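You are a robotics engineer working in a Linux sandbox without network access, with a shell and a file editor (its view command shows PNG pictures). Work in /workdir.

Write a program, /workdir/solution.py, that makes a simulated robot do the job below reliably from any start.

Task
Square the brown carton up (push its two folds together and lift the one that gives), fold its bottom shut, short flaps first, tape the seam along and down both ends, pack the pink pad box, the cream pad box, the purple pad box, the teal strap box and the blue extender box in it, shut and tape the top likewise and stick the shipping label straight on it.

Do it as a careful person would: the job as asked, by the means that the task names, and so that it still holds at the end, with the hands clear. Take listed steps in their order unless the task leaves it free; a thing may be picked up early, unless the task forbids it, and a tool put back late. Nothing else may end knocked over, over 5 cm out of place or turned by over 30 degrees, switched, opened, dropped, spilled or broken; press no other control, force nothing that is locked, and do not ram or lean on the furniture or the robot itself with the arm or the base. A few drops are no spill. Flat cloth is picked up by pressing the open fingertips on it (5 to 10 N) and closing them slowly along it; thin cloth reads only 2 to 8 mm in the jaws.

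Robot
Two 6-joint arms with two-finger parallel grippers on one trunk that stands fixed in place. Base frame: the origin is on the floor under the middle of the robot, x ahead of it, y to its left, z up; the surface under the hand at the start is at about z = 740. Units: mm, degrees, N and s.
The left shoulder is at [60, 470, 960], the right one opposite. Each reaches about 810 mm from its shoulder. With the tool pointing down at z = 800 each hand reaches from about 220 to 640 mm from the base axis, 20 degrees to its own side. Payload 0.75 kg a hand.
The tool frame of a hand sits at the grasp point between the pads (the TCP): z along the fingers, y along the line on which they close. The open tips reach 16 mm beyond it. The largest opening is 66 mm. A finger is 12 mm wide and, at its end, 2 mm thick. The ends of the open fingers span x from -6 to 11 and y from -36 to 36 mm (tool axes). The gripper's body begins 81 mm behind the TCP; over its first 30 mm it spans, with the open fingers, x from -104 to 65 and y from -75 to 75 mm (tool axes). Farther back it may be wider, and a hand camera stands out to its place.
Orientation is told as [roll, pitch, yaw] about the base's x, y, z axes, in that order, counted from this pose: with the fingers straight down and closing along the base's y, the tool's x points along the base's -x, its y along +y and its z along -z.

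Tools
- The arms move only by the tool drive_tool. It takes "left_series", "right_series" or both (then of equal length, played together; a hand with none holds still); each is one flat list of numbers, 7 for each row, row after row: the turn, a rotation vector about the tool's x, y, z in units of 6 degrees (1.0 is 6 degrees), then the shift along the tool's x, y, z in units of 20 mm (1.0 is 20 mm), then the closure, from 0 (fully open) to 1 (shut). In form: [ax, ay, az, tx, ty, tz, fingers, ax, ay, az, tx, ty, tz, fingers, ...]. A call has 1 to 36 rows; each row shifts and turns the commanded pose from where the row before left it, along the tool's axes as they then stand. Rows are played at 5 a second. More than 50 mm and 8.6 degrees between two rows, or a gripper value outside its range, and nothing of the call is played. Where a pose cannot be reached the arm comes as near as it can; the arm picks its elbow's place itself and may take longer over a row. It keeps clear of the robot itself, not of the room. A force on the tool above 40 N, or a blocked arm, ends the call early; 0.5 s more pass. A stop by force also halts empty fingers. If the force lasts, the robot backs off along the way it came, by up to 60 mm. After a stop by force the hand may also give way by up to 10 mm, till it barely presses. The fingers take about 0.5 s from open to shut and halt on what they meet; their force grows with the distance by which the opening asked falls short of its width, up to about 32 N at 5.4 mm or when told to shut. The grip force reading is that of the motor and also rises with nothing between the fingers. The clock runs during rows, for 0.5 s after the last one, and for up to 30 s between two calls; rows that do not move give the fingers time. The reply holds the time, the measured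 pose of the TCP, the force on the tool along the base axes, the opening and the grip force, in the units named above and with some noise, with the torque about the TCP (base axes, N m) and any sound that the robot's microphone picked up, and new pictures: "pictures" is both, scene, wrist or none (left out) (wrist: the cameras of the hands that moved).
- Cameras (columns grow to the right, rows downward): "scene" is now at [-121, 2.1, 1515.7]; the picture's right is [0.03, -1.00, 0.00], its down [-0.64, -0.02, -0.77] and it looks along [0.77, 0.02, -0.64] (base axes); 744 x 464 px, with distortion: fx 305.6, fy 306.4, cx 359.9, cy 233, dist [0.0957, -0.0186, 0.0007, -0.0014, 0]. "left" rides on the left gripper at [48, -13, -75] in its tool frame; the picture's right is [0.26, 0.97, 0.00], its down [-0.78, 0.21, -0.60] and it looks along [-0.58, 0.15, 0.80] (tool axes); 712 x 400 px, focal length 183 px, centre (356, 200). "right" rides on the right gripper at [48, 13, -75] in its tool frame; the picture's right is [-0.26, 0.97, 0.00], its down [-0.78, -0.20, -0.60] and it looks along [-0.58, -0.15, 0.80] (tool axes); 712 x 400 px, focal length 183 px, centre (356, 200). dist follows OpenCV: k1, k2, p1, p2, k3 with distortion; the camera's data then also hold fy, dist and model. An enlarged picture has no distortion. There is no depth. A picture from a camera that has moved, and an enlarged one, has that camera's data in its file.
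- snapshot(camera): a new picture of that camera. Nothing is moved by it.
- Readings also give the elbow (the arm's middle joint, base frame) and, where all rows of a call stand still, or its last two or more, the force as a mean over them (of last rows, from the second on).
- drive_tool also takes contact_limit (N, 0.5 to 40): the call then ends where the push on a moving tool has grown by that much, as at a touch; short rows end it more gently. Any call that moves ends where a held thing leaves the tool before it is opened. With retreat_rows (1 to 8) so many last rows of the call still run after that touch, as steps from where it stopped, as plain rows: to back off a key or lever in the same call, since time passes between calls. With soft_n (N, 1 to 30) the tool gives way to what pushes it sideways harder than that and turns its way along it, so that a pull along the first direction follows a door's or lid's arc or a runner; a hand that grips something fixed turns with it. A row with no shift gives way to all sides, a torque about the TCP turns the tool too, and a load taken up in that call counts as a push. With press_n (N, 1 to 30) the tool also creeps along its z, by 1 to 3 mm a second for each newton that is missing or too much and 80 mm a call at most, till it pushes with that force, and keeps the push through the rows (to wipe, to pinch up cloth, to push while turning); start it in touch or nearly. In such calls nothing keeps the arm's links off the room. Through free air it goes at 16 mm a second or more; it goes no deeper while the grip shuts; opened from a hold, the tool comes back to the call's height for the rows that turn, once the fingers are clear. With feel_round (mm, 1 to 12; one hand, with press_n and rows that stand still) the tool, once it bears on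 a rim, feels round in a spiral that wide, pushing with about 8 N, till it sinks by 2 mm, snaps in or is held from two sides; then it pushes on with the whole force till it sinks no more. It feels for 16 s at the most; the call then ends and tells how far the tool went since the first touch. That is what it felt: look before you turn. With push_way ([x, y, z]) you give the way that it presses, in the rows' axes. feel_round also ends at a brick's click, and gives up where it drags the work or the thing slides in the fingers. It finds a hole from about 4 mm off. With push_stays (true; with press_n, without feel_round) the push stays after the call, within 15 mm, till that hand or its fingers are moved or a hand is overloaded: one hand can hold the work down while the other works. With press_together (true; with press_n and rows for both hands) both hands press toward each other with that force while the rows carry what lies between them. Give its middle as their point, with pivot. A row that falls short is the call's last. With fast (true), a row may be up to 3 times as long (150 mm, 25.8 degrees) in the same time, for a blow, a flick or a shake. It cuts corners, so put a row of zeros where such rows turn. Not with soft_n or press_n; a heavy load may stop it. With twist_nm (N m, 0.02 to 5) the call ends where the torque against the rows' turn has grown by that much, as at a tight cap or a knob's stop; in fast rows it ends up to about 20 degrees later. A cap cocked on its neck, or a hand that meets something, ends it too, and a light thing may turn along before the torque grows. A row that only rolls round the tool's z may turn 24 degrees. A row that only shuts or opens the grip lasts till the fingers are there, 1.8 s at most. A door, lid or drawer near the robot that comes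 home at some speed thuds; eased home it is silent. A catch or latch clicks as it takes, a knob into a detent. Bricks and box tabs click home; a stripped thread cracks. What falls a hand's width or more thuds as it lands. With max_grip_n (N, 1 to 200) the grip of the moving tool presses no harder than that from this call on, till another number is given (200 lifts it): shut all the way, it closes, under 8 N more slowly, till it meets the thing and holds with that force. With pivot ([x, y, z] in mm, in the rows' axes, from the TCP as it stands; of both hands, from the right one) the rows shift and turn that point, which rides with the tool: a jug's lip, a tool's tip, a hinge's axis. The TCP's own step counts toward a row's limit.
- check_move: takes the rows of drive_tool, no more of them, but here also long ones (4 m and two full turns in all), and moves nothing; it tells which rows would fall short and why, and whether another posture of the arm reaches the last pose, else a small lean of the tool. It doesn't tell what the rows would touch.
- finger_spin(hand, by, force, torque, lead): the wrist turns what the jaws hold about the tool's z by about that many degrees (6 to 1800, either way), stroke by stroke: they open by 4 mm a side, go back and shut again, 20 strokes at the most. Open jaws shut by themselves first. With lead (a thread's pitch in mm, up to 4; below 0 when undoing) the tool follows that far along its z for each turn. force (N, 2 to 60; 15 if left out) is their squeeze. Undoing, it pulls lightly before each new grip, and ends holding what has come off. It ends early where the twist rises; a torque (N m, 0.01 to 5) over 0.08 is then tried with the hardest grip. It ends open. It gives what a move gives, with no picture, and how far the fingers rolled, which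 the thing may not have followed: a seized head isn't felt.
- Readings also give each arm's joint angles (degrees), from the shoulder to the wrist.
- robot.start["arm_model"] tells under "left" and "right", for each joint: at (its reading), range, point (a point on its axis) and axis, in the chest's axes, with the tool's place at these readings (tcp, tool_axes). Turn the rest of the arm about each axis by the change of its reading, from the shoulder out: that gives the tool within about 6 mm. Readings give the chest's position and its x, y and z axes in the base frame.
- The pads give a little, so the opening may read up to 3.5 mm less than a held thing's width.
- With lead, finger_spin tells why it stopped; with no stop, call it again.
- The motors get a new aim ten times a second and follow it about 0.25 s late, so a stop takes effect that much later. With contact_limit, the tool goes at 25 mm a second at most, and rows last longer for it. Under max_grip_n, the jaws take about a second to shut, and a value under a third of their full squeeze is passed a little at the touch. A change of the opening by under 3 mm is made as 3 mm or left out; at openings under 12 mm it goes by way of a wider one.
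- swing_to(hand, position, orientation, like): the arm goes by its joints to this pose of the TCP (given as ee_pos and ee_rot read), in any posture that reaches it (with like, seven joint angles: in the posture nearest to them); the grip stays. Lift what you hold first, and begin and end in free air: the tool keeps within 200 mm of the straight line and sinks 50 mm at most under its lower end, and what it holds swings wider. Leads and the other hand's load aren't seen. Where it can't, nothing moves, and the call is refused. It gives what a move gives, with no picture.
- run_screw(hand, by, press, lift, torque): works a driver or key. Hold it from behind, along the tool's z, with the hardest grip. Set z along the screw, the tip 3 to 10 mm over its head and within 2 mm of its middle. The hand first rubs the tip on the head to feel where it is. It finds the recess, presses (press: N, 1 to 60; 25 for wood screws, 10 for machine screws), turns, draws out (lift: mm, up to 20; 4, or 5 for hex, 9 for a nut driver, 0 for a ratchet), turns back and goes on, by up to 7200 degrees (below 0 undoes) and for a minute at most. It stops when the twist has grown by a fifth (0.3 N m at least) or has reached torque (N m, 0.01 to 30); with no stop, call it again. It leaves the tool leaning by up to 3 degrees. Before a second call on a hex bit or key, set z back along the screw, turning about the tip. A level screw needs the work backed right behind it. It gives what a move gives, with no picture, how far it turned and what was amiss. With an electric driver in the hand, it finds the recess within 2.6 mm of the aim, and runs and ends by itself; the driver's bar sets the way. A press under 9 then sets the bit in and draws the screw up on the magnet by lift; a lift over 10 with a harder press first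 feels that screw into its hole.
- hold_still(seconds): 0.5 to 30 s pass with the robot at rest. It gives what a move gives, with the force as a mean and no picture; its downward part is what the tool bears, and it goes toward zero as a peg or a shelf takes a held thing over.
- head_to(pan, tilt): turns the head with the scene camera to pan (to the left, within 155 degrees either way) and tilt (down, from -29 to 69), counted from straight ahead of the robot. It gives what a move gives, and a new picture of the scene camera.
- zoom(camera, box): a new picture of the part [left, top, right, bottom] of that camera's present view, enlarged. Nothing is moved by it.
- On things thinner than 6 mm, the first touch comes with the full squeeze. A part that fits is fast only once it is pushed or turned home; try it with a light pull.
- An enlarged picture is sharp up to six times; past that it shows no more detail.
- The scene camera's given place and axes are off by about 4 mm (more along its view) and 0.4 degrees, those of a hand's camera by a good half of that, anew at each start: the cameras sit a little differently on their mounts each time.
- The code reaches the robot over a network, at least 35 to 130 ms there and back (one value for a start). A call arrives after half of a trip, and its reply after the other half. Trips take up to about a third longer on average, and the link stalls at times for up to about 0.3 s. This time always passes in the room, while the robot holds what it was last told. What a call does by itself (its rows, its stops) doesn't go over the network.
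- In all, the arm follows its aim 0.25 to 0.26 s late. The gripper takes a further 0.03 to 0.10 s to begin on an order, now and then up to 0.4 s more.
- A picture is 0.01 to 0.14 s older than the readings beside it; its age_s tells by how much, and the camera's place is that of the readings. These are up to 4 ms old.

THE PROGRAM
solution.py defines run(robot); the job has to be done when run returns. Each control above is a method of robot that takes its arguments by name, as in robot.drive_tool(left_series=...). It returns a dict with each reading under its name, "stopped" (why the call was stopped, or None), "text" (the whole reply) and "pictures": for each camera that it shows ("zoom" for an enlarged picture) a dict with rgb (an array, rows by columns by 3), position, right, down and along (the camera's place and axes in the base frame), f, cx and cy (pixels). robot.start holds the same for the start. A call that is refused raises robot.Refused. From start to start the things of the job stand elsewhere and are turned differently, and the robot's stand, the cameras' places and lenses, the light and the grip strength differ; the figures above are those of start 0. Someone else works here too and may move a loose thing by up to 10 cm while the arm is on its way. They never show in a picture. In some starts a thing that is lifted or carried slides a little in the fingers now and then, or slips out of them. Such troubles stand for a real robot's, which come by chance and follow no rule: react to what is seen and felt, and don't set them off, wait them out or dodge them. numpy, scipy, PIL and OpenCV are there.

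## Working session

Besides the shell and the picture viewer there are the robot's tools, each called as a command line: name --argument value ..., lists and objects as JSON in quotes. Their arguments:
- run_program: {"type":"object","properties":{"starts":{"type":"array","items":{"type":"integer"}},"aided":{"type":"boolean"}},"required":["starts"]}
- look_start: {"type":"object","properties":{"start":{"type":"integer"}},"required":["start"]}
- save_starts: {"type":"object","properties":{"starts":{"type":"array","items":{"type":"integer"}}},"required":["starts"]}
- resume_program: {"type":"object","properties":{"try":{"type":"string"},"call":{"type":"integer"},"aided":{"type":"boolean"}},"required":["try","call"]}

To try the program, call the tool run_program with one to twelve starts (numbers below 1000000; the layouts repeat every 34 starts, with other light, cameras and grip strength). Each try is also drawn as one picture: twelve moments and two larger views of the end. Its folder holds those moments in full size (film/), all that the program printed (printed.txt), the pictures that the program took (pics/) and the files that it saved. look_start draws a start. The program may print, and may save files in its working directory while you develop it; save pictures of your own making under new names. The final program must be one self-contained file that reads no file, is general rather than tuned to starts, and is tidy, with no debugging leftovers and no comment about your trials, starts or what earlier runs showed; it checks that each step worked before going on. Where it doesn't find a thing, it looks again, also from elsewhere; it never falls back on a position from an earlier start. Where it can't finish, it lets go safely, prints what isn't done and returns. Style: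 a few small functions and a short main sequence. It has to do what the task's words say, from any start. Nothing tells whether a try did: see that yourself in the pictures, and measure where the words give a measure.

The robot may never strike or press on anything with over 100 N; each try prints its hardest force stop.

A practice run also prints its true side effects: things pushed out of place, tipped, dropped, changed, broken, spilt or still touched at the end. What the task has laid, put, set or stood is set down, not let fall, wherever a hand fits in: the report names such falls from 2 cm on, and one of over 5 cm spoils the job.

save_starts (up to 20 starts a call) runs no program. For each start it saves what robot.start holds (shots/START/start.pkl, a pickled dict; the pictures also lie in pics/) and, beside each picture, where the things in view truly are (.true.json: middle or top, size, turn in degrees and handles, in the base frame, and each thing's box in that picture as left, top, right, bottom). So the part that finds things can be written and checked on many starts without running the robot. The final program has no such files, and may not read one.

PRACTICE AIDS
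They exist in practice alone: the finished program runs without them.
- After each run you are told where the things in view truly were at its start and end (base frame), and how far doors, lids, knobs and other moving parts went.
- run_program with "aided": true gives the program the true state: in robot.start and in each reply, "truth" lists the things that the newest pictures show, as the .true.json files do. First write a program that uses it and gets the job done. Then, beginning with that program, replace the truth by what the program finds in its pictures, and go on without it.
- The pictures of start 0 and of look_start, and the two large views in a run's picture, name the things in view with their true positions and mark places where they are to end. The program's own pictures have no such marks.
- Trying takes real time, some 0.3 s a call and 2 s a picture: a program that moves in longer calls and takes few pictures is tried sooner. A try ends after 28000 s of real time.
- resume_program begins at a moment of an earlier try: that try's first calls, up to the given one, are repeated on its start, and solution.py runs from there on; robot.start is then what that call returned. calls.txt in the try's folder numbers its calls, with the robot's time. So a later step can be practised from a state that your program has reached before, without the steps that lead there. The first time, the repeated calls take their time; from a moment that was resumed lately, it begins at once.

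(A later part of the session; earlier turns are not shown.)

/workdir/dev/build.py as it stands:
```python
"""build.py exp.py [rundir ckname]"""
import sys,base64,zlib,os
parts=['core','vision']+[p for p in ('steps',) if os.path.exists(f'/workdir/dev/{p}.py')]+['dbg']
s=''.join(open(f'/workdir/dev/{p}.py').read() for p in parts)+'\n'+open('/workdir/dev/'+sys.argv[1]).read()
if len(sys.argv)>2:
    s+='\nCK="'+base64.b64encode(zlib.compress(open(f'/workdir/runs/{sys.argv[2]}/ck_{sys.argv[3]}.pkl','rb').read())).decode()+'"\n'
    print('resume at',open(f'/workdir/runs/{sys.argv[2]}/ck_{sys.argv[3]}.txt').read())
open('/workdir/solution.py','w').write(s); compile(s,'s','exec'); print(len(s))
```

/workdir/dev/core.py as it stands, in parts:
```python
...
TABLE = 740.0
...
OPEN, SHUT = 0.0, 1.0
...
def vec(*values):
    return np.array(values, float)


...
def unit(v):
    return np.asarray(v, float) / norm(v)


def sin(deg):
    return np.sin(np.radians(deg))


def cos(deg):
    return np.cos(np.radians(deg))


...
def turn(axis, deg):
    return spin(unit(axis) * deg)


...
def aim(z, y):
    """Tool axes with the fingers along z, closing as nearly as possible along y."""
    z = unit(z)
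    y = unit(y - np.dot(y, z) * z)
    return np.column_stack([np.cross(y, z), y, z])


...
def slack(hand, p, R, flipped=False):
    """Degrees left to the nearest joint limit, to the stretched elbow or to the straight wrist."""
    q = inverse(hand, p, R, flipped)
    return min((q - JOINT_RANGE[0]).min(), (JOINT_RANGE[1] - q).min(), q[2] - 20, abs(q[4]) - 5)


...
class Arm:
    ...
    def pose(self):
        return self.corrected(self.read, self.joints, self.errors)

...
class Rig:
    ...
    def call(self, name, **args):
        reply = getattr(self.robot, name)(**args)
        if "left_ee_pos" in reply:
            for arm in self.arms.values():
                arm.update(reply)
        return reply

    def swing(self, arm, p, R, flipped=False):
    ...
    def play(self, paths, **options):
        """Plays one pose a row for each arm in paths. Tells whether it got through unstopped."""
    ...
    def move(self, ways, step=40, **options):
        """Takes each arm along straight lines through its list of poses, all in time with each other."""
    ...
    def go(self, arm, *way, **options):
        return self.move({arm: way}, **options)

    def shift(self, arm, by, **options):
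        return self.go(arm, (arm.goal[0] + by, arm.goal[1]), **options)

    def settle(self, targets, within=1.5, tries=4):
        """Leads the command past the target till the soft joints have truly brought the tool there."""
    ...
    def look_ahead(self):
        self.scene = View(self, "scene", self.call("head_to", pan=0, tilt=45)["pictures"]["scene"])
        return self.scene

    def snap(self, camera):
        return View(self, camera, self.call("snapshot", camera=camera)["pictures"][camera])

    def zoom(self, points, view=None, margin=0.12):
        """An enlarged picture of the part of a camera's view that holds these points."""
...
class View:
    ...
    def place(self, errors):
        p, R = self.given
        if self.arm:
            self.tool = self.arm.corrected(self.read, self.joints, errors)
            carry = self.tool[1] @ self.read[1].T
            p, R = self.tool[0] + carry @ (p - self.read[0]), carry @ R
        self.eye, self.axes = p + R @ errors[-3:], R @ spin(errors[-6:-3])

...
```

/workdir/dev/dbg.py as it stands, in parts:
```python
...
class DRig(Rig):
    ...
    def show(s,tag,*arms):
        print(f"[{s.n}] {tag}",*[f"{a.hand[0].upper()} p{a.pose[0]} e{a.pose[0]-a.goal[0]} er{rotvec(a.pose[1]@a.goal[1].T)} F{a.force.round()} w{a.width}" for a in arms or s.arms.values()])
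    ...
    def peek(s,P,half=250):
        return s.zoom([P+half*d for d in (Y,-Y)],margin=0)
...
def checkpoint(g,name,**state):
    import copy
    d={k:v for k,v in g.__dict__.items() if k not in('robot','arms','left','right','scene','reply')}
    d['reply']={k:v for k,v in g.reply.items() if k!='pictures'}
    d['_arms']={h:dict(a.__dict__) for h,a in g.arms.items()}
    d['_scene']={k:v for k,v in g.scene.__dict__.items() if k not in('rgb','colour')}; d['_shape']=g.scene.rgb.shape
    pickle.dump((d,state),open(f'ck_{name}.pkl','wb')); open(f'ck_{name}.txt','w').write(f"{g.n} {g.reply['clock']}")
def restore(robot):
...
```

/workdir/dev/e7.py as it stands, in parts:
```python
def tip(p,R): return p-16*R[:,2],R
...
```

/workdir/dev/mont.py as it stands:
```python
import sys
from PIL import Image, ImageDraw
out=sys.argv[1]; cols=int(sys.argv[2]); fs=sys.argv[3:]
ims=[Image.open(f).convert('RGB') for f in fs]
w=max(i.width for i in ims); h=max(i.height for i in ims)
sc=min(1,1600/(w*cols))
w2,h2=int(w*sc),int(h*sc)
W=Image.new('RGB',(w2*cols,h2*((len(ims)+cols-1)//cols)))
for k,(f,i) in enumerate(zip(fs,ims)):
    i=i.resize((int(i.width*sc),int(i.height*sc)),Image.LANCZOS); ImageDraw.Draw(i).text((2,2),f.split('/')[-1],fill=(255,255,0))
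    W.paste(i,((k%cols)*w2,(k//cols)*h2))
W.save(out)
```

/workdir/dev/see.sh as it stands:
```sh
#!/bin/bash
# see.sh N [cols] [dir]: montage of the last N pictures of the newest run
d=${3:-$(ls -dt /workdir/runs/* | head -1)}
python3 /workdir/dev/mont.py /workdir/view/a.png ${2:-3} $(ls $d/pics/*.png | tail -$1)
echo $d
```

View /workdir/start0/pics/000_scene.png

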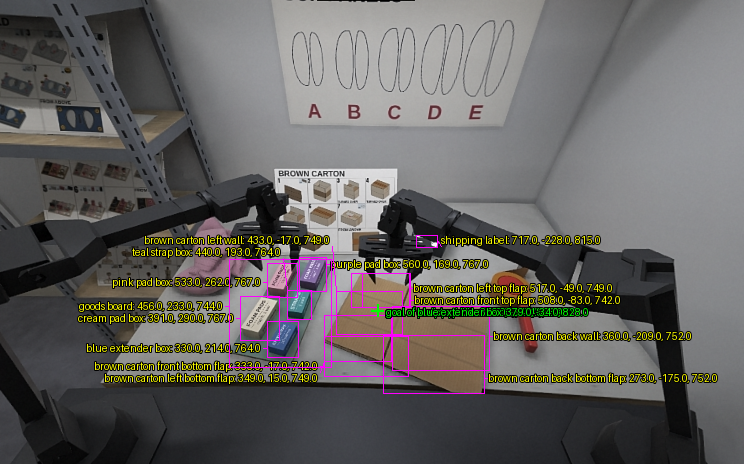

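```bash
cd /workdir && cat > dev/e8.py <<'EOF'
def ang(g):
    T=g.truth; c=T['brown carton']; return [(n[13:],T[n]['now']) for n in g.seen if n.endswith('wall')][:1], c['tilt'],c['centre'],c['yaw']
def run(robot):
    g,st=restore(robot); L,Rt=g.left,g.right; place=st['place']
    C=vec(*place[:2],TABLE); u=turn(Z,place[2])@X; v=np.cross(Z,u)
    tl,tr=22,8
    RL=aim(-cos(tl)*Z+sin(tl)*u,v); RR=aim(-cos(tr)*Z-sin(tr)*u,-v)
    g.move({L:[tip(C-218*u+200*Z,RL),tip(C-218*u+20*Z,RL)],Rt:[(*tip(C+218*u-20*v+200*Z,RR),SHUT),tip(C+218*u-20*v+20*Z,RR)]}); g.peek(C,300)
    g.move({L:[tip(C-214*u+2*Z,RL)],Rt:[tip(C+216*u-20*v+5*Z,RR)]},step=10)
    g.settle({Rt:tip(C+216*u-20*v+5*Z,RR)})
    g.shift(Rt,-22*u,step=4); g.shift(Rt,-12*u,step=3)
    p0=Rt.pose[0]; push0=(p0-Rt.goal[0])@u; print('push',push0)
    def arc(th,push): return (p0+(170-push)*(cos(th)*u+sin(th)*Z)-170*(cos(2)*u+sin(2)*Z),RR)
    for a,b in ((3,10),(10,20),(20,35),(35,50)):
        g.play({Rt:[arc(t,np.interp(t,[8,25,40],[push0,4,0])) for t in np.arange(a,b,1 if a<10 else 2.5)]}); print(b,Rt.force,L.force,ang(g))
    g.peek(C+80*Z,300)
    checkpoint(g,'sq50',place=place,p0=p0)
    for t in (45,40,30,20,10):
        g.go(Rt,arc(t,0),step=6); print(t,Rt.force,ang(g))
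    g.shift(Rt,20*u+10*Z); print(ang(g)); g.peek(C+80*Z,300)
EOF
python3 dev/build.py e8.py 012_start6 cal
```

```text
resume at 22 24.9
30676
```

resume_program --try "012_start6" --call 22 --aided true

```text
start 6: the program crashed; ended at 25 s after 0 calls; force stops 0; side effects: none; picture: runs/015_start6/film.png
truly, at the start (base frame, mm): brown carton middle [420.0, -65.0, 742.0], turned -90.0 degrees; pink pad box middle [493.0, 284.0, 767.0], turned 3.0 degrees; brown carton inside top [375.0, -65.0, 828.0], turned -90.0 degrees; cream pad box middle [348.0, 282.0, 767.0], turned -2.0 degrees; purple pad box middle [538.0, 198.0, 767.0], turned 1.0 degrees; teal strap box middle [415.0, 197.0, 764.0], turned 4.0 degrees; blue extender box middle [303.0, 196.0, 764.0], turned -3.0 degrees; shipping label middle [654.0, -275.0, 815.0], turned -90.0 degrees; goods board middle [423.0, 240.0, 744.0], turned -89.0 degrees; brown carton left bottom flap middle [330.0, -30.0, 749.0], turned to 0.0 degrees (shut 90.0, open 0.0); brown carton front bottom flap middle [326.0, -65.0, 742.0], turned to 0.0 degrees (shut 90.0, open 0.0); brown carton left wall middle [420.0, -30.0, 749.0], turned to 2.0 degrees (shut 90.0, open 0.0); brown carton back bottom flap middle [326.0, -235.0, 752.0], turned to 0.0 degrees (shut 90.0, open 0.0); brown carton back wall middle [420.0, -235.0, 752.0], turned to 178.0 degrees (shut 90.0, open 0.0); brown carton left top flap middle [510.0, -30.0, 749.0], turned to 0.0 degrees (shut 90.0, open 0.0); brown carton front top flap middle [514.0, -65.0, 742.0], turned to 0.0 degrees (shut 90.0, open 0.0)
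truly, at the end (base frame, mm): pink pad box middle [493.0, 284.0, 767.0], turned 3.0 degrees; brown carton inside top [375.0, -65.0, 828.0], turned -90.0 degrees; cream pad box middle [348.0, 282.0, 767.0], turned -2.0 degrees; purple pad box middle [538.0, 198.0, 767.0], turned 1.0 degrees; teal strap box middle [415.0, 197.0, 764.0], turned 4.0 degrees; blue extender box middle [303.0, 196.0, 764.0], turned -3.0 degrees; shipping label middle [654.0, -275.0, 815.0], turned -90.0 degrees; brown carton back bottom flap middle [326.0, -235.0, 752.0], turned to 0.0 degrees (shut 90.0, open 0.0); red tape gun middle [440.0, -455.0, 769.0], turned 10.0 degrees; brown carton back wall middle [420.0, -235.0, 752.0], turned to 178.0 degrees (shut 90.0, open 0.0); goods board middle [423.0, 240.0, 744.0], turned -89.0 degrees
truly, parts that move: brown carton left bottom flap turns from 90 (shut) to 0 (open) degrees: 0 at the start, 0 to 0 on the way, 0 at the end; brown carton front bottom flap turns from 90 (shut) to 0 (open) degrees: 0 at the start, 0 to 0 on the way, 0 at the end; brown carton left wall turns from 90 (shut) to 0 (open) degrees: 2 at the start, 2 to 2 on the way, 2 at the end; brown carton back bottom flap turns from 90 (shut) to 0 (open) degrees: 0 at the start, 0 to 0 on the way, 0 at the end; brown carton back wall turns from 90 (shut) to 0 (open) degrees: 178 at the start, 178 to 178 on the way, 178 at the end; brown carton left top flap turns from 90 (shut) to 0 (open) degrees: 0 at the start, 0 to 0 on the way, 0 at the end; brown carton front top flap turns from 90 (shut) to 0 (open) degrees: 0 at the start, 0 to 0 on the way, 0 at the end
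Traceback (most recent call last):
  File "solution.py", line 534, in run
    g.move({L:[tip(C-218*u+200*Z,RL),tip(C-218*u+20*Z,RL)],Rt:[(*tip(C+218*u-20*v+200*Z,RR),SHUT),tip(C+218*u-20*v+20*Z,RR)]}); g.peek(C,300)
               ^^^
NameError: name 'tip' is not defined. Did you mean: 'zip'?
```

```bash
cd /workdir && cat >> dev/dbg.py <<'EOF'
def tip(p,R): return p-16*R[:,2],R
EOF
python3 -m pyflakes --version 2>/dev/null; python3 dev/build.py e8.py 012_start6 cal
```

```text
resume at 22 24.9
30711
```

resume_program --try "012_start6" --call 22 --aided true

```text
start 6: the program ran to its end; ended at 51 s after 19 calls; force stops 0; side effects: order carton left is still touched; picture: runs/016_start6/film.png
truly, at the start (base frame, mm): brown carton middle [420.0, -65.0, 742.0], turned -90.0 degrees; pink pad box middle [493.0, 284.0, 767.0], turned 3.0 degrees; brown carton inside top [375.0, -65.0, 828.0], turned -90.0 degrees; cream pad box middle [348.0, 282.0, 767.0], turned -2.0 degrees; purple pad box middle [538.0, 198.0, 767.0], turned 1.0 degrees; teal strap box middle [415.0, 197.0, 764.0], turned 4.0 degrees; blue extender box middle [303.0, 196.0, 764.0], turned -3.0 degrees; shipping label middle [654.0, -275.0, 815.0], turned -90.0 degrees; goods board middle [423.0, 240.0, 744.0], turned -89.0 degrees; brown carton left bottom flap middle [330.0, -30.0, 749.0], turned to 0.0 degrees (shut 90.0, open 0.0); brown carton front bottom flap middle [326.0, -65.0, 742.0], turned to 0.0 degrees (shut 90.0, open 0.0); brown carton left wall middle [420.0, -30.0, 749.0], turned to 2.0 degrees (shut 90.0, open 0.0); brown carton back bottom flap middle [326.0, -235.0, 752.0], turned to 0.0 degrees (shut 90.0, open 0.0); brown carton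 back wall middle [420.0, -235.0, 752.0], turned to 178.0 degrees (shut 90.0, open 0.0); brown carton left top flap middle [510.0, -30.0, 749.0], turned to 0.0 degrees (shut 90.0, open 0.0); brown carton front top flap middle [514.0, -65.0, 742.0], turned to 0.0 degrees (shut 90.0, open 0.0)
truly, at the end (base frame, mm): brown carton middle [425.0, -59.0, 742.0], turned -90.0 degrees; pink pad box middle [493.0, 284.0, 767.0], turned 3.0 degrees; brown carton inside top [381.0, -59.0, 829.0], turned -90.0 degrees; cream pad box middle [348.0, 282.0, 767.0], turned -2.0 degrees; purple pad box middle [538.0, 198.0, 767.0], turned 1.0 degrees; teal strap box middle [415.0, 197.0, 764.0], turned 4.0 degrees; blue extender box middle [303.0, 196.0, 764.0], turned -3.0 degrees; shipping label middle [654.0, -275.0, 815.0], turned -90.0 degrees; brown carton left wall middle [425.0, -22.0, 762.0], turned to 10.6 degrees (shut 90.0, open 0.0); red tape gun middle [440.0, -455.0, 769.0], turned 10.0 degrees; brown carton left bottom flap middle [335.0, -22.0, 762.0], turned to 0.0 degrees (shut 90.0, open 0.0); brown carton left top flap middle [515.0, -22.0, 762.0], turned to 0.0 degrees (shut 90.0, open 0.0); brown carton right bottom flap middle [335.0, -262.0, 757.0], turned to -0.0 degrees (shut 90.0, open 0.0); brown carton back wall middle [425.0, -226.0, 777.0], turned to 169.4 degrees (shut 90.0, open 0.0); brown carton right top flap middle [514.0, -263.0, 757.0], turned to 0.0 degrees (shut 90.0, open 0.0); brown carton front bottom flap middle [331.0, -58.0, 742.0], turned to 0.0 degrees (shut 90.0, open 0.0)
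truly, parts that move: brown carton left bottom flap turns from 90 (shut) to 0 (open) degrees: 0 at the start, 0 to 0 on the way, 0 at the end; brown carton front bottom flap turns from 90 (shut) to 0 (open) degrees: 0 at the start, 0 to 0 on the way, 0 at the end; brown carton left wall turns from 90 (shut) to 0 (open) degrees: 2 at the start, 2 to 47.7 on the way, 10.6 at the end; brown carton back bottom flap turns from 90 (shut) to 0 (open) degrees: 0 at the start, 0 to 0 on the way, 0 at the end; brown carton back wall turns from 90 (shut) to 0 (open) degrees: 178 at the start, 132.3 to 178 on the way, 169.4 at the end; brown carton left top flap turns from 90 (shut) to 0 (open) degrees: 0 at the start, 0 to 0 on the way, 0 at the end; brown carton front top flap turns from 90 (shut) to 0 (open) degrees: 0 at the start, 0 to 0.1 on the way, 0.1 at the end; brown carton right bottom flap turns from 90 (shut) to 0 (open) degrees: -0 at the start, -0 to -0 on the way, -0 at the end
push 18.431197728943772
10 [ -1.3 -17.3  -8.3] [-8.5 14.   9.5] ([('left wall', 7.3)], 0, [426.0, -56.0, 742.0], -90.0)
20 [-1.7 -9.5 -8.1] [-7.5 11.8  8.9] ([('left wall', 11.3)], 2, [426.0, -56.0, 746.0], -90.0)
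35 [ 0.7 -5.6 -7.4] [-6.6 11.4  9.8] ([('left wall', 28.5)], 1, [425.0, -57.0, 745.0], -90.0)
50 [-0.3 -4.7 -7.2] [-6.4 11.5  8.5] ([('left wall', 47.6)], 0, [425.0, -58.0, 742.0], -90.0)
45 [4.3 0.2 3. ] ([('left wall', 45.4)], 0, [425.0, -58.0, 742.0], -90.0)
40 [ 1.  -0.8  5.1] ([('left wall', 40.5)], 0, [425.0, -58.0, 742.0], -90.0)
30 [1.8 1.2 4.4] ([('left wall', 30.5)], 0, [425.0, -58.0, 742.0], -90.0)
20 [1.6 0.1 5.1] ([('left wall', 20.4)], 0, [425.0, -59.0, 742.0], -90.0)
10 [ 1.8 -1.5  5.1] ([('left wall', 10.6)], 0, [425.0, -59.0, 742.0], -90.0)
([('left wall', 10.6)], 0, [425.0, -59.0, 742.0], -90.0)
```

```bash
cd /workdir && dev/see.sh 2 2
```

```text
/workdir/runs/016_start6
```

View /workdir/view/a.png

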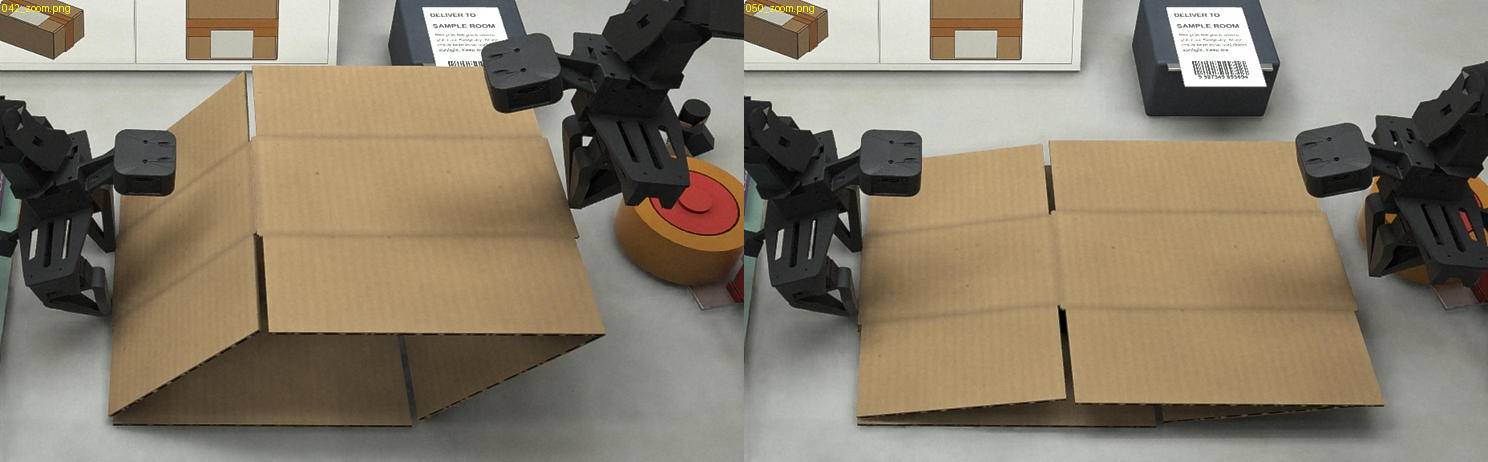

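```bash
cd /workdir && cat >> dev/dbg.py <<'EOF'
def ang(g):
    T=g.truth; c=T['brown carton']; return [(n[13:],T[n]['now']) for n in g.seen if n.endswith('wall')][:1], c['tilt'],c['centre'],c['yaw']
EOF
cat > dev/e9.py <<'EOF'
def run(robot):
    g,st=restore(robot); L,Rt=g.left,g.right; place=st['place']; p0=st['p0']
    C=vec(*place[:2],TABLE); u=turn(Z,place[2])@X; v=np.cross(Z,u)
    g.scene=g.look_ahead()
    # carry right by 70 while squeezing
    g.move({L:[(L.goal[0]+80*u+3*Z,L.goal[1])],Rt:[(Rt.goal[0]+80*u,Rt.goal[1])]},step=8); print(ang(g)); g.show('moved')
    p0=p0+80*u; C=C+80*u
    tl=50; RL=aim(-cos(tl)*Z+sin(tl)*u,v)
    t0=L.goal[0]+16*L.goal[1][:,2]
    g.go(L,*[tip(t0+dz*Z,aim(-cos(t)*Z+sin(t)*u,v)) for t,dz in ((29,1),(36,3),(43,6),(50,10))]); print(ang(g)); g.show('tilted')
    def arc(th,push,tr=8): 
        R=aim(-cos(tr)*Z-sin(tr)*u,-v)
        return tip(p0+16*aim(-cos(8)*Z-sin(8)*u,-v)[:,2]+(170-push)*(cos(th)*u+sin(th)*Z)-170*(cos(2)*u+sin(2)*Z),R)
    for a,b in ((50,70),(70,80),(80,90),(90,100)):
        g.play({Rt:[arc(t,np.interp(t,[50,70],[0,6])) for t in np.arange(a,b+.1,2.5)]}); print(b,Rt.force,L.force,ang(g))
    g.peek(C+80*Z,300)
    checkpoint(g,'sq100',place=place,p0=p0)
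    for t in (90,80,70,60,50,40,30):
        g.go(Rt,arc(t,0),step=6); print(t,Rt.force,ang(g))
    g.peek(C+80*Z,300)
EOF
python3 dev/build.py e9.py 016_start6 sq50
```

```text
resume at 34 42.3
31650
```

resume_program --try "016_start6" --call 34 --aided true

```text
start 6: the program ran to its end; ended at 66 s after 16 calls; force stops 0; side effects: none; picture: runs/017_start6/film.png
truly, at the start (base frame, mm): brown carton middle [420.0, -65.0, 742.0], turned -90.0 degrees; pink pad box middle [493.0, 284.0, 767.0], turned 3.0 degrees; brown carton inside top [375.0, -65.0, 828.0], turned -90.0 degrees; cream pad box middle [348.0, 282.0, 767.0], turned -2.0 degrees; purple pad box middle [538.0, 198.0, 767.0], turned 1.0 degrees; teal strap box middle [415.0, 197.0, 764.0], turned 4.0 degrees; blue extender box middle [303.0, 196.0, 764.0], turned -3.0 degrees; shipping label middle [654.0, -275.0, 815.0], turned -90.0 degrees; goods board middle [423.0, 240.0, 744.0], turned -89.0 degrees; brown carton left bottom flap middle [330.0, -30.0, 749.0], turned to 0.0 degrees (shut 90.0, open 0.0); brown carton front bottom flap middle [326.0, -65.0, 742.0], turned to 0.0 degrees (shut 90.0, open 0.0); brown carton left wall middle [420.0, -30.0, 749.0], turned to 2.0 degrees (shut 90.0, open 0.0); brown carton back bottom flap middle [326.0, -235.0, 752.0], turned to 0.0 degrees (shut 90.0, open 0.0); brown carton back wall middle [420.0, -235.0, 752.0], turned to 178.0 degrees (shut 90.0, open 0.0); brown carton left top flap middle [510.0, -30.0, 749.0], turned to 0.0 degrees (shut 90.0, open 0.0); brown carton front top flap middle [514.0, -65.0, 742.0], turned to 0.0 degrees (shut 90.0, open 0.0)
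truly, at the end (base frame, mm): brown carton middle [420.0, -132.0, 742.0], turned -90.0 degrees; pink pad box middle [493.0, 284.0, 767.0], turned 3.0 degrees; brown carton inside top [375.0, -132.0, 828.0], turned -90.0 degrees; cream pad box middle [348.0, 282.0, 767.0], turned -2.0 degrees; purple pad box middle [538.0, 198.0, 767.0], turned 1.0 degrees; teal strap box middle [415.0, 197.0, 764.0], turned 4.0 degrees; blue extender box middle [303.0, 196.0, 764.0], turned -3.0 degrees; shipping label middle [654.0, -275.0, 815.0], turned -90.0 degrees; brown carton left wall middle [420.0, -82.0, 792.0], turned to 33.3 degrees (shut 90.0, open 0.0); red tape gun middle [440.0, -455.0, 769.0], turned 10.0 degrees; brown carton left top flap middle [510.0, -82.0, 792.0], turned to 0.0 degrees (shut 90.0, open 0.0); brown carton left bottom flap middle [330.0, -82.0, 792.0], turned to 0.0 degrees (shut 90.0, open 0.0); brown carton right bottom flap middle [330.0, -324.0, 789.0], turned to -0.0 degrees (shut 90.0, open 0.0); brown carton back wall middle [420.0, -274.0, 839.0], turned to 146.7 degrees (shut 90.0, open 0.0); brown carton right top flap middle [509.0, -324.0, 789.0], turned to 0.0 degrees (shut 90.0, open 0.0); brown carton back bottom flap middle [326.0, -274.0, 839.0], turned to 0.0 degrees (shut 90.0, open 0.0)
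truly, parts that move: brown carton left bottom flap turns from 90 (shut) to 0 (open) degrees: 0 at the start, 0 to 0 on the way, 0 at the end; brown carton front bottom flap turns from 90 (shut) to 0 (open) degrees: 0 at the start, 0 to 0 on the way, 0 at the end; brown carton left wall turns from 90 (shut) to 0 (open) degrees: 2 at the start, 2 to 99.7 on the way, 33.3 at the end; brown carton back bottom flap turns from 90 (shut) to 0 (open) degrees: 0 at the start, 0 to 0 on the way, 0 at the end; brown carton back wall turns from 90 (shut) to 0 (open) degrees: 178 at the start, 80.3 to 178 on the way, 146.7 at the end; brown carton left top flap turns from 90 (shut) to 0 (open) degrees: 0 at the start, 0 to 0 on the way, 0 at the end; brown carton front top flap turns from 90 (shut) to 0 (open) degrees: 0 at the start, 0 to 0.5 on the way, 0.5 at the end; brown carton back top flap turns from 90 (shut) to 0 (open) degrees: 0 at the start, 0 to 0 on the way, 0 at the end
([('left wall', 45.1)], 1, [424.0, -135.0, 743.0], -90.0)
[36] moved L p[427.   -6.9 758.9] e[ 2.2  4.  -0.9] er[ 0.3 -0.1  0.2] F[-15.  20.   4.] w66.0 R p[ 411.9 -383.6  880.5] e[ 1.  -3.7 -1.1] er[-0.3 -0.1  0.1] F[12.  2. -4.] w0.0
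([('left wall', 46.2)], 1, [424.0, -134.0, 748.0], -90.0)
[37] tilted L p[428.1  -2.  762.8] e[ 3.2  2.7 -2.4] er[ 0.6 -0.1 -0.2] F[ 6. -4. -1.] w66.0 R p[ 411.6 -384.1  880.6] e[ 0.7 -4.2 -1. ] er[-0.2 -0.1  0. ] F[11.  0. -4.] w0.0
70 [-11.3  -8.9   5. ] [ 3.8 -1.  -0.9] ([('left wall', 70.9)], 2, [425.0, -133.0, 747.0], -90.0)
80 [-10.4  -7.3   2.9] [ 1.9 -0.7 -0.9] ([('left wall', 81.8)], 2, [425.0, -133.0, 747.0], -89.0)
90 [-9.8 -6.7 -0.8] [ 3.1 -0.1 -0.3] ([('left wall', 92.0)], 2, [425.0, -133.0, 747.0], -89.0)
100 [ -9.9 -14.6   0.6] [ 1.9  1.7 -1.2] ([('left wall', 99.6)], 3, [424.0, -134.0, 747.0], -90.0)
90 [12.5  5.9 -2. ] ([('left wall', 91.6)], 2, [419.0, -135.0, 748.0], -91.0)
80 [11.8  5.5 -0.7] ([('left wall', 81.7)], 2, [419.0, -136.0, 748.0], -91.0)
70 [13.3  5.3 -0.7] ([('left wall', 71.0)], 2, [419.0, -135.0, 747.0], -91.0)
60 [11.8  3.3 -0.6] ([('left wall', 59.4)], 0, [420.0, -134.0, 742.0], -90.0)
50 [1.7 0.3 6.1] ([('left wall', 48.0)], 0, [420.0, -133.0, 742.0], -90.0)
40 [1.1 1.7 5.6] ([('left wall', 37.5)], 0, [420.0, -132.0, 742.0], -90.0)
30 [2.7 0.2 4.2] ([('left wall', 33.3)], 0, [420.0, -132.0, 742.0], -90.0)
```

```bash
cd /workdir && dev/see.sh 2 2; head -40 runs/016_start6/calls.txt | tail -12 | cut -c1-100
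```

```text
/workdir/runs/017_start6
29 35.3 s drive_tool
30 37.3 s drive_tool
31 38.7 s drive_tool
32 40.5 s drive_tool
33 42.3 s drive_tool
34 42.4 s zoom
35 43.5 s drive_tool
36 44.7 s drive_tool
37 46.2 s drive_tool
38 47.8 s drive_tool
39 49.4 s drive_tool
40 50.2 s drive_tool
```

```bash
cd /workdir
cat > dev/e10.py <<'EOF'
def run(robot):
    g,st=restore(robot); L,Rt=g.left,g.right
    G=vec(444,-455,769); a=turn(Z,10)@X; b=np.cross(Z,a)
    g.look_ahead()
    box=np.array([G+i*160*a+j*70*b for i in(-1,1) for j in(-1,1)])
    g.zoom(box,margin=0)
    def look(eye,at,up):
        # put the right wrist camera at eye, with 'at' in the upper part of its picture
        al=unit(at-eye); right=unit(np.cross(al,up)); down=np.cross(al,right)
        Rc=np.column_stack([right,down,al])@turn(X,-22)
        M=Rotation.from_matrix(np.column_stack([[-0.26,0.97,0],[-0.78,-0.20,-0.60],[-0.58,-0.15,0.80]])).as_matrix()
        R=Rc@M.T; p=eye-R@vec(48,13,-75)
        fl=slack('right',p,R,True)>slack('right',p,R,False)
        print(p,slack('right',p,R,fl),fl)
        try: g.swing(Rt,p,R,fl)
        except Exception as e: print(e); return
        v=g.snap('right'); z=g.zoom([at+55*d for d in(X,-X,Y,-Y)],v,margin=0)
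        pickle.dump({k:x for k,x in z.__dict__.items() if k not in('arm','colour')},open(f'v{g.n}.pkl','wb'))
    N=G+100*a
    look(N+170*Z+5*a,N,a)
    look(N+170*Z+70*b-30*a,N,a)
    look(G+170*Z,G,a)
    look(G-90*a+170*Z,G-90*a,a)
    look(N+120*Z+140*b,N,Z)
    look(G-70*a+120*Z+140*b,G-70*a,Z)
EOF
python3 dev/build.py e10.py 012_start6 cal
```

```text
resume at 22 24.9
30794
```

resume_program --try "012_start6" --call 22

```text
start 6: the program ran to its end; ended at 43 s after 20 calls; force stops 0; side effects: none; picture: runs/018_start6/film.png
truly, at the start (base frame, mm): brown carton middle [420.0, -65.0, 742.0], turned -90.0 degrees; pink pad box middle [493.0, 284.0, 767.0], turned 3.0 degrees; brown carton inside top [375.0, -65.0, 828.0], turned -90.0 degrees; cream pad box middle [348.0, 282.0, 767.0], turned -2.0 degrees; purple pad box middle [538.0, 198.0, 767.0], turned 1.0 degrees; teal strap box middle [415.0, 197.0, 764.0], turned 4.0 degrees; blue extender box middle [303.0, 196.0, 764.0], turned -3.0 degrees; shipping label middle [654.0, -275.0, 815.0], turned -90.0 degrees; goods board middle [423.0, 240.0, 744.0], turned -89.0 degrees; brown carton left bottom flap middle [330.0, -30.0, 749.0], turned to 0.0 degrees (shut 90.0, open 0.0); brown carton front bottom flap middle [326.0, -65.0, 742.0], turned to 0.0 degrees (shut 90.0, open 0.0); brown carton left wall middle [420.0, -30.0, 749.0], turned to 2.0 degrees (shut 90.0, open 0.0); brown carton back bottom flap middle [326.0, -235.0, 752.0], turned to 0.0 degrees (shut 90.0, open 0.0); brown carton back wall middle [420.0, -235.0, 752.0], turned to 178.0 degrees (shut 90.0, open 0.0); brown carton left top flap middle [510.0, -30.0, 749.0], turned to 0.0 degrees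 (shut 90.0, open 0.0); brown carton front top flap middle [514.0, -65.0, 742.0], turned to 0.0 degrees (shut 90.0, open 0.0)
truly, at the end (base frame, mm): pink pad box middle [493.0, 284.0, 767.0], turned 3.0 degrees; brown carton inside top [271.0, -65.0, 828.0], turned -103.0 degrees; cream pad box middle [348.0, 282.0, 767.0], turned -2.0 degrees; purple pad box middle [538.0, 198.0, 767.0], turned 1.0 degrees; teal strap box middle [415.0, 197.0, 764.0], turned 4.0 degrees; blue extender box middle [303.0, 196.0, 764.0], turned -3.0 degrees; shipping label middle [654.0, -275.0, 815.0], turned -90.0 degrees; brown carton back top flap middle [367.0, -262.0, 751.0], turned to 0.3 degrees (shut 90.0, open 0.0); red tape gun middle [449.0, -444.0, 769.0], turned -1.0 degrees; brown carton back wall middle [275.0, -240.0, 752.0], turned to 178.0 degrees (shut 90.0, open 0.0); brown carton back bottom flap middle [184.0, -219.0, 752.0], turned to 0.0 degrees (shut 90.0, open 0.0); brown carton front top flap middle [406.0, -97.0, 742.0], turned to 0.1 degrees (shut 90.0, open 0.0); brown carton left top flap middle [410.0, -62.0, 749.0], turned to 0.0 degrees (shut 90.0, open 0.0); brown carton left wall middle [323.0, -41.0, 749.0], turned to 2.0 degrees (shut 90.0, open 0.0); label feeder middle [680.0, -275.0, 777.0], turned -90.0 degrees; brown carton front bottom flap middle [223.0, -53.0, 742.0], turned to 0.0 degrees (shut 90.0, open 0.0)
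truly, parts that move: brown carton left bottom flap turns from 90 (shut) to 0 (open) degrees: 0 at the start, 0 to 0 on the way, 0 at the end; brown carton front bottom flap turns from 90 (shut) to 0 (open) degrees: 0 at the start, 0 to 0 on the way, 0 at the end; brown carton left wall turns from 90 (shut) to 0 (open) degrees: 2 at the start, 2 to 2 on the way, 2 at the end; brown carton back bottom flap turns from 90 (shut) to 0 (open) degrees: 0 at the start, 0 to 0 on the way, 0 at the end; brown carton back wall turns from 90 (shut) to 0 (open) degrees: 178 at the start, 178 to 178 on the way, 178 at the end; brown carton left top flap turns from 90 (shut) to 0 (open) degrees: 0 at the start, 0 to 0 on the way, 0 at the end; brown carton front top flap turns from 90 (shut) to 0 (open) degrees: 0 at the start, 0 to 0.1 on the way, 0.1 at the end; brown carton right bottom flap turns from 90 (shut) to 0 (open) degrees: -0 at the start, -0 to -0 on the way, -0 at the end
[ 516.4 -441.9  854.7] 18.41628375599589 False
[ 491.9 -409.5  856.8] 28.467999858884546 True
[ 415.4 -459.7  853.8] 22.986320122154012 False
[ 326.8 -475.3  853.8] 24.071340857878482 False
[ 526.5 -344.8  811.6] 12.700095512699846 False
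[ 359.  -374.4  811.6] 31.803852921935707 False
```

```bash
cd /workdir && d=$(ls -dt runs/* | head -1); ls $d/pics/*zoom.png; python3 dev/mont.py view/a.png 2 $(ls $d/pics/*zoom.png)
```

```text
runs/018_start6/pics/029_zoom.png
runs/018_start6/pics/032_zoom.png
runs/018_start6/pics/036_zoom.png
runs/018_start6/pics/039_zoom.png
runs/018_start6/pics/042_zoom.png
runs/018_start6/pics/046_zoom.png
runs/018_start6/pics/049_zoom.png
```

View /workdir/view/a.png

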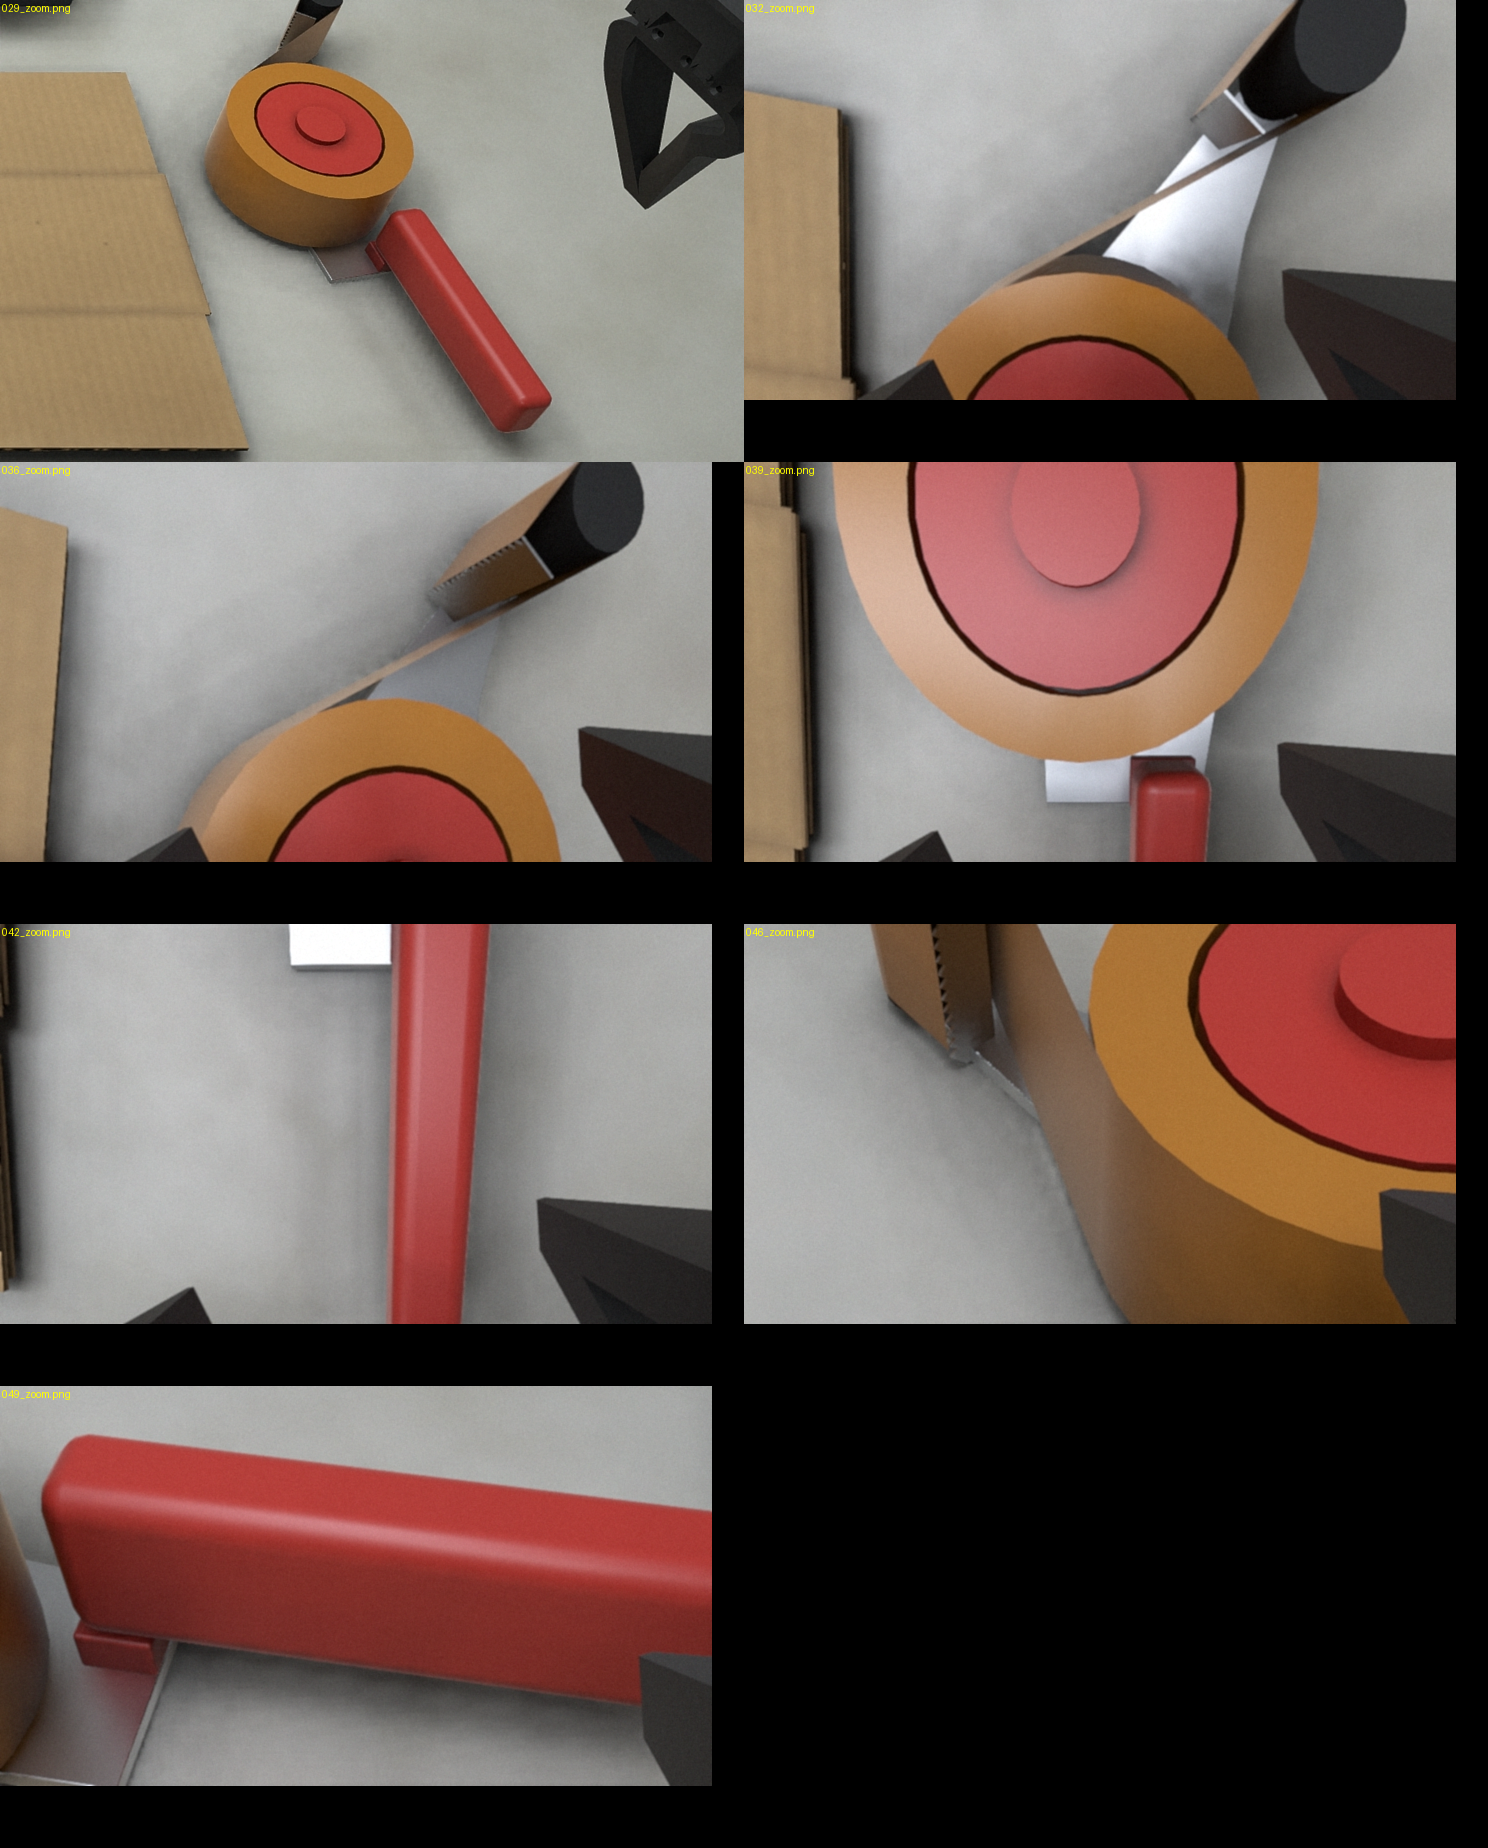

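```bash
cd /workdir
cat > dev/e9.py <<'EOF'
def run(robot):
    g,st=restore(robot); L,Rt=g.left,g.right; place=st['place']; p0=st['p0']
    C=vec(*place[:2],TABLE); u=turn(Z,place[2])@X; v=np.cross(Z,u)
    g.scene=g.look_ahead()
    t0=L.goal[0]+16*L.goal[1][:,2]
    H=p0+16*aim(-cos(8)*Z-sin(8)*u,-v)[:,2]-170*(cos(2)*u+sin(2)*Z)
    def right(th,push,tr,sh,deep=0): 
        R=aim(-cos(tr)*Z-sin(tr)*u,-v); fl=-cos(tr-18)*Z-sin(tr-18)*u
        return tip(H+sh*u+(170-push)*(cos(th)*u+sin(th)*Z)+deep*fl,R)
    def left(t,sh,dz): return tip(t0+sh*u+dz*Z,aim(-cos(t)*Z+sin(t)*u,v))
    ks=np.linspace(0,1,20)
    g.play({L:[left(22+28*k,85*k,min(6,30*k)) for k in ks],Rt:[right(50+40*k,0,8-33*k,85*k,8*k) for k in ks]}); print(ang(g)); g.show('90')
    g.play({Rt:[right(90+8*k,12*k,-25,85,8) for k in ks[::4]]}); print(ang(g)); g.show('pressed'); g.peek(C+80*Z,300)
    g.shift(L,-50*u+120*Z); print(ang(g))
    for top in (120,135,150,165):
        g.play({Rt:[right(t,12,-25,85,8) for t in np.arange(98,top+.1,3)]}); print('top',top,Rt.force,ang(g))
        if top==150: g.peek(C+80*Z,300)
        g.play({Rt:[right(t,12,-25,85,8) for t in np.arange(top,97,-3)]}); print(98,Rt.force,ang(g))
        if top>=150:
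            g.play({Rt:[right(t,p,-25,85,8) for t,p in ((95,6),(92,0),(88,-3),(84,-6),(80,-9))]}); print(80,Rt.force,ang(g))
            if ang(g)[0][0][1]>83: break
            g.play({Rt:[right(t,p,-25,85,8) for t,p in ((82,-3),(84,3),(88,8),(92,12),(98,12))]}); print(98,Rt.force,ang(g))
    g.shift(Rt,50*u+50*Z); print(ang(g)); g.call('hold_still',seconds=10); print(ang(g))
    g.peek(C+80*Z,300)
    checkpoint(g,'sq',place=place)
EOF
python3 dev/build.py e9.py 016_start6 sq50
```

```text
resume at 34 42.3
32139
```

resume_program --try "016_start6" --call 34 --aided true

```text
start 6: the program ran to its end; ended at 84 s after 16 calls; force stops 2, the hardest at 40 N; side effects: none; picture: runs/019_start6/film.png
truly, at the start (base frame, mm): brown carton middle [420.0, -65.0, 742.0], turned -90.0 degrees; pink pad box middle [493.0, 284.0, 767.0], turned 3.0 degrees; brown carton inside top [375.0, -65.0, 828.0], turned -90.0 degrees; cream pad box middle [348.0, 282.0, 767.0], turned -2.0 degrees; purple pad box middle [538.0, 198.0, 767.0], turned 1.0 degrees; teal strap box middle [415.0, 197.0, 764.0], turned 4.0 degrees; blue extender box middle [303.0, 196.0, 764.0], turned -3.0 degrees; shipping label middle [654.0, -275.0, 815.0], turned -90.0 degrees; goods board middle [423.0, 240.0, 744.0], turned -89.0 degrees; brown carton left bottom flap middle [330.0, -30.0, 749.0], turned to 0.0 degrees (shut 90.0, open 0.0); brown carton front bottom flap middle [326.0, -65.0, 742.0], turned to 0.0 degrees (shut 90.0, open 0.0); brown carton left wall middle [420.0, -30.0, 749.0], turned to 2.0 degrees (shut 90.0, open 0.0); brown carton back bottom flap middle [326.0, -235.0, 752.0], turned to 0.0 degrees (shut 90.0, open 0.0); brown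 carton back wall middle [420.0, -235.0, 752.0], turned to 178.0 degrees (shut 90.0, open 0.0); brown carton left top flap middle [510.0, -30.0, 749.0], turned to 0.0 degrees (shut 90.0, open 0.0); brown carton front top flap middle [514.0, -65.0, 742.0], turned to 0.0 degrees (shut 90.0, open 0.0)
truly, at the end (base frame, mm): brown carton middle [433.0, -143.0, 742.0], turned -95.0 degrees; pink pad box middle [493.0, 284.0, 767.0], turned 3.0 degrees; cream pad box middle [348.0, 282.0, 767.0], turned -2.0 degrees; purple pad box middle [538.0, 198.0, 767.0], turned 1.0 degrees; teal strap box middle [415.0, 197.0, 764.0], turned 4.0 degrees; blue extender box middle [303.0, 196.0, 764.0], turned -3.0 degrees; shipping label middle [654.0, -275.0, 815.0], turned -90.0 degrees; brown carton left wall middle [444.0, -24.0, 829.0], turned to 88.5 degrees (shut 90.0, open 0.0); brown carton left bottom flap middle [354.0, -17.0, 829.0], turned to 1.3 degrees (shut 90.0, open 0.0); brown carton left top flap middle [534.0, -33.0, 829.0], turned to 0.0 degrees (shut 90.0, open 0.0); brown carton right wall middle [421.0, -267.0, 829.0], turned to 88.5 degrees (shut 90.0, open 0.0); brown carton right bottom flap middle [332.0, -258.0, 828.0], turned to -0.0 degrees (shut 90.0, open 0.0); brown carton right top flap middle [511.0, -275.0, 828.0], turned to 0.0 degrees (shut 90.0, open 0.0); goods board middle [423.0, 240.0, 744.0], turned -89.0 degrees; brown carton back wall middle [432.0, -148.0, 915.0], turned to 91.5 degrees (shut 90.0, open 0.0); brown carton back bottom flap middle [339.0, -139.0, 916.0], turned to -0.6 degrees (shut 90.0, open 0.0)
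truly, parts that move: brown carton left bottom flap turns from 90 (shut) to 0 (open) degrees: 0 at the start, 0 to 1.4 on the way, 1.3 at the end; brown carton front bottom flap turns from 90 (shut) to 0 (open) degrees: 0 at the start, 0 to 0.7 on the way, 0.7 at the end; brown carton left wall turns from 90 (shut) to 0 (open) degrees: 2 at the start, 2 to 135 on the way, 88.5 at the end; brown carton back bottom flap turns from 90 (shut) to 0 (open) degrees: 0 at the start, -0.6 to 0 on the way, -0.6 at the end; brown carton back wall turns from 90 (shut) to 0 (open) degrees: 178 at the start, 45 to 178 on the way, 91.5 at the end; brown carton left top flap turns from 90 (shut) to 0 (open) degrees: 0 at the start, 0 to 0 on the way, 0 at the end; brown carton front top flap turns from 90 (shut) to 0 (open) degrees: 0 at the start, 0 to 0 on the way, 0 at the end; brown carton right wall turns from 90 (shut) to 0 (open) degrees: 47.7 at the start, 47.7 to 135 on the way, 88.5 at the end
([('left wall', 88.8)], 2, [428.0, -136.0, 745.0], -90.0)
[36] 90 L p[432.3  -3.7 758.7] e[7.5 6.  0.4] er[ 0.4 -0.5  0.3] F[-12.  18.  10.] w66.0 R p[ 414.9 -268.6  927.8] e[ 4.  -2.1  8.8] er[ 0.1 -1.2 -0.1] F[-8. -9.  8.] w0.0
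([('left wall', 96.2)], 2, [428.0, -137.0, 745.0], -90.0)
[37] pressed L p[432.2  -4.2 758.6] e[7.4 5.5 0.3] er[ 0.3 -0.5  0.4] F[-9. 16.  8.] w66.0 R p[ 414.9 -248.   927.6] e[ 4.  -0.3 19.8] er[ 0.8 -2.3  0.1] F[-9. -8. 19.] w0.0
([('left wall', 94.9)], 0, [427.0, -136.0, 742.0], -90.0)
top 120 [-10.9 -19.5   3.1] ([('left wall', 128.8)], 4, [431.0, -162.0, 751.0], -90.0)
98 [11.  12.   1.4] ([('left wall', 109.1)], 0, [427.0, -161.0, 742.0], -90.0)
  ! 42 ['stopped in row 13 (right hand): the force on the tool passed its limit at 40 N (the readings are from after the stop); the commanded pose is now the m']
top 135 [11.  12.1  5.4] ([('left wall', 135.0)], 5, [444.0, -163.0, 752.0], -90.0)
98 [11.3 11.3 -0.8] ([('left wall', 102.4)], 0, [431.0, -142.0, 742.0], -93.0)
  ! 44 ['stopped in row 17 (right hand): the force on the tool passed its limit at 40 N (the readings are from after the stop); the commanded pose is now the m']
top 150 [12.8 13.5  2.2] ([('left wall', 134.9)], 3, [448.0, -150.0, 749.0], -92.0)
98 [12.9 10.9 -0.9] ([('right wall', 102.1)], 0, [433.0, -143.0, 742.0], -95.0)
80 [11.5 10.1 -0.6] ([('right wall', 89.1)], 0, [433.0, -143.0, 742.0], -95.0)
([('left wall', 88.5)], 0, [433.0, -143.0, 742.0], -95.0)
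([('left wall', 88.5)], 0, [433.0, -143.0, 742.0], -95.0)
```

```bash
cd /workdir
dev/see.sh 3 3; cat runs/019_start6/ck_sq.txt
```

```text
/workdir/runs/019_start6
50 83.8
```

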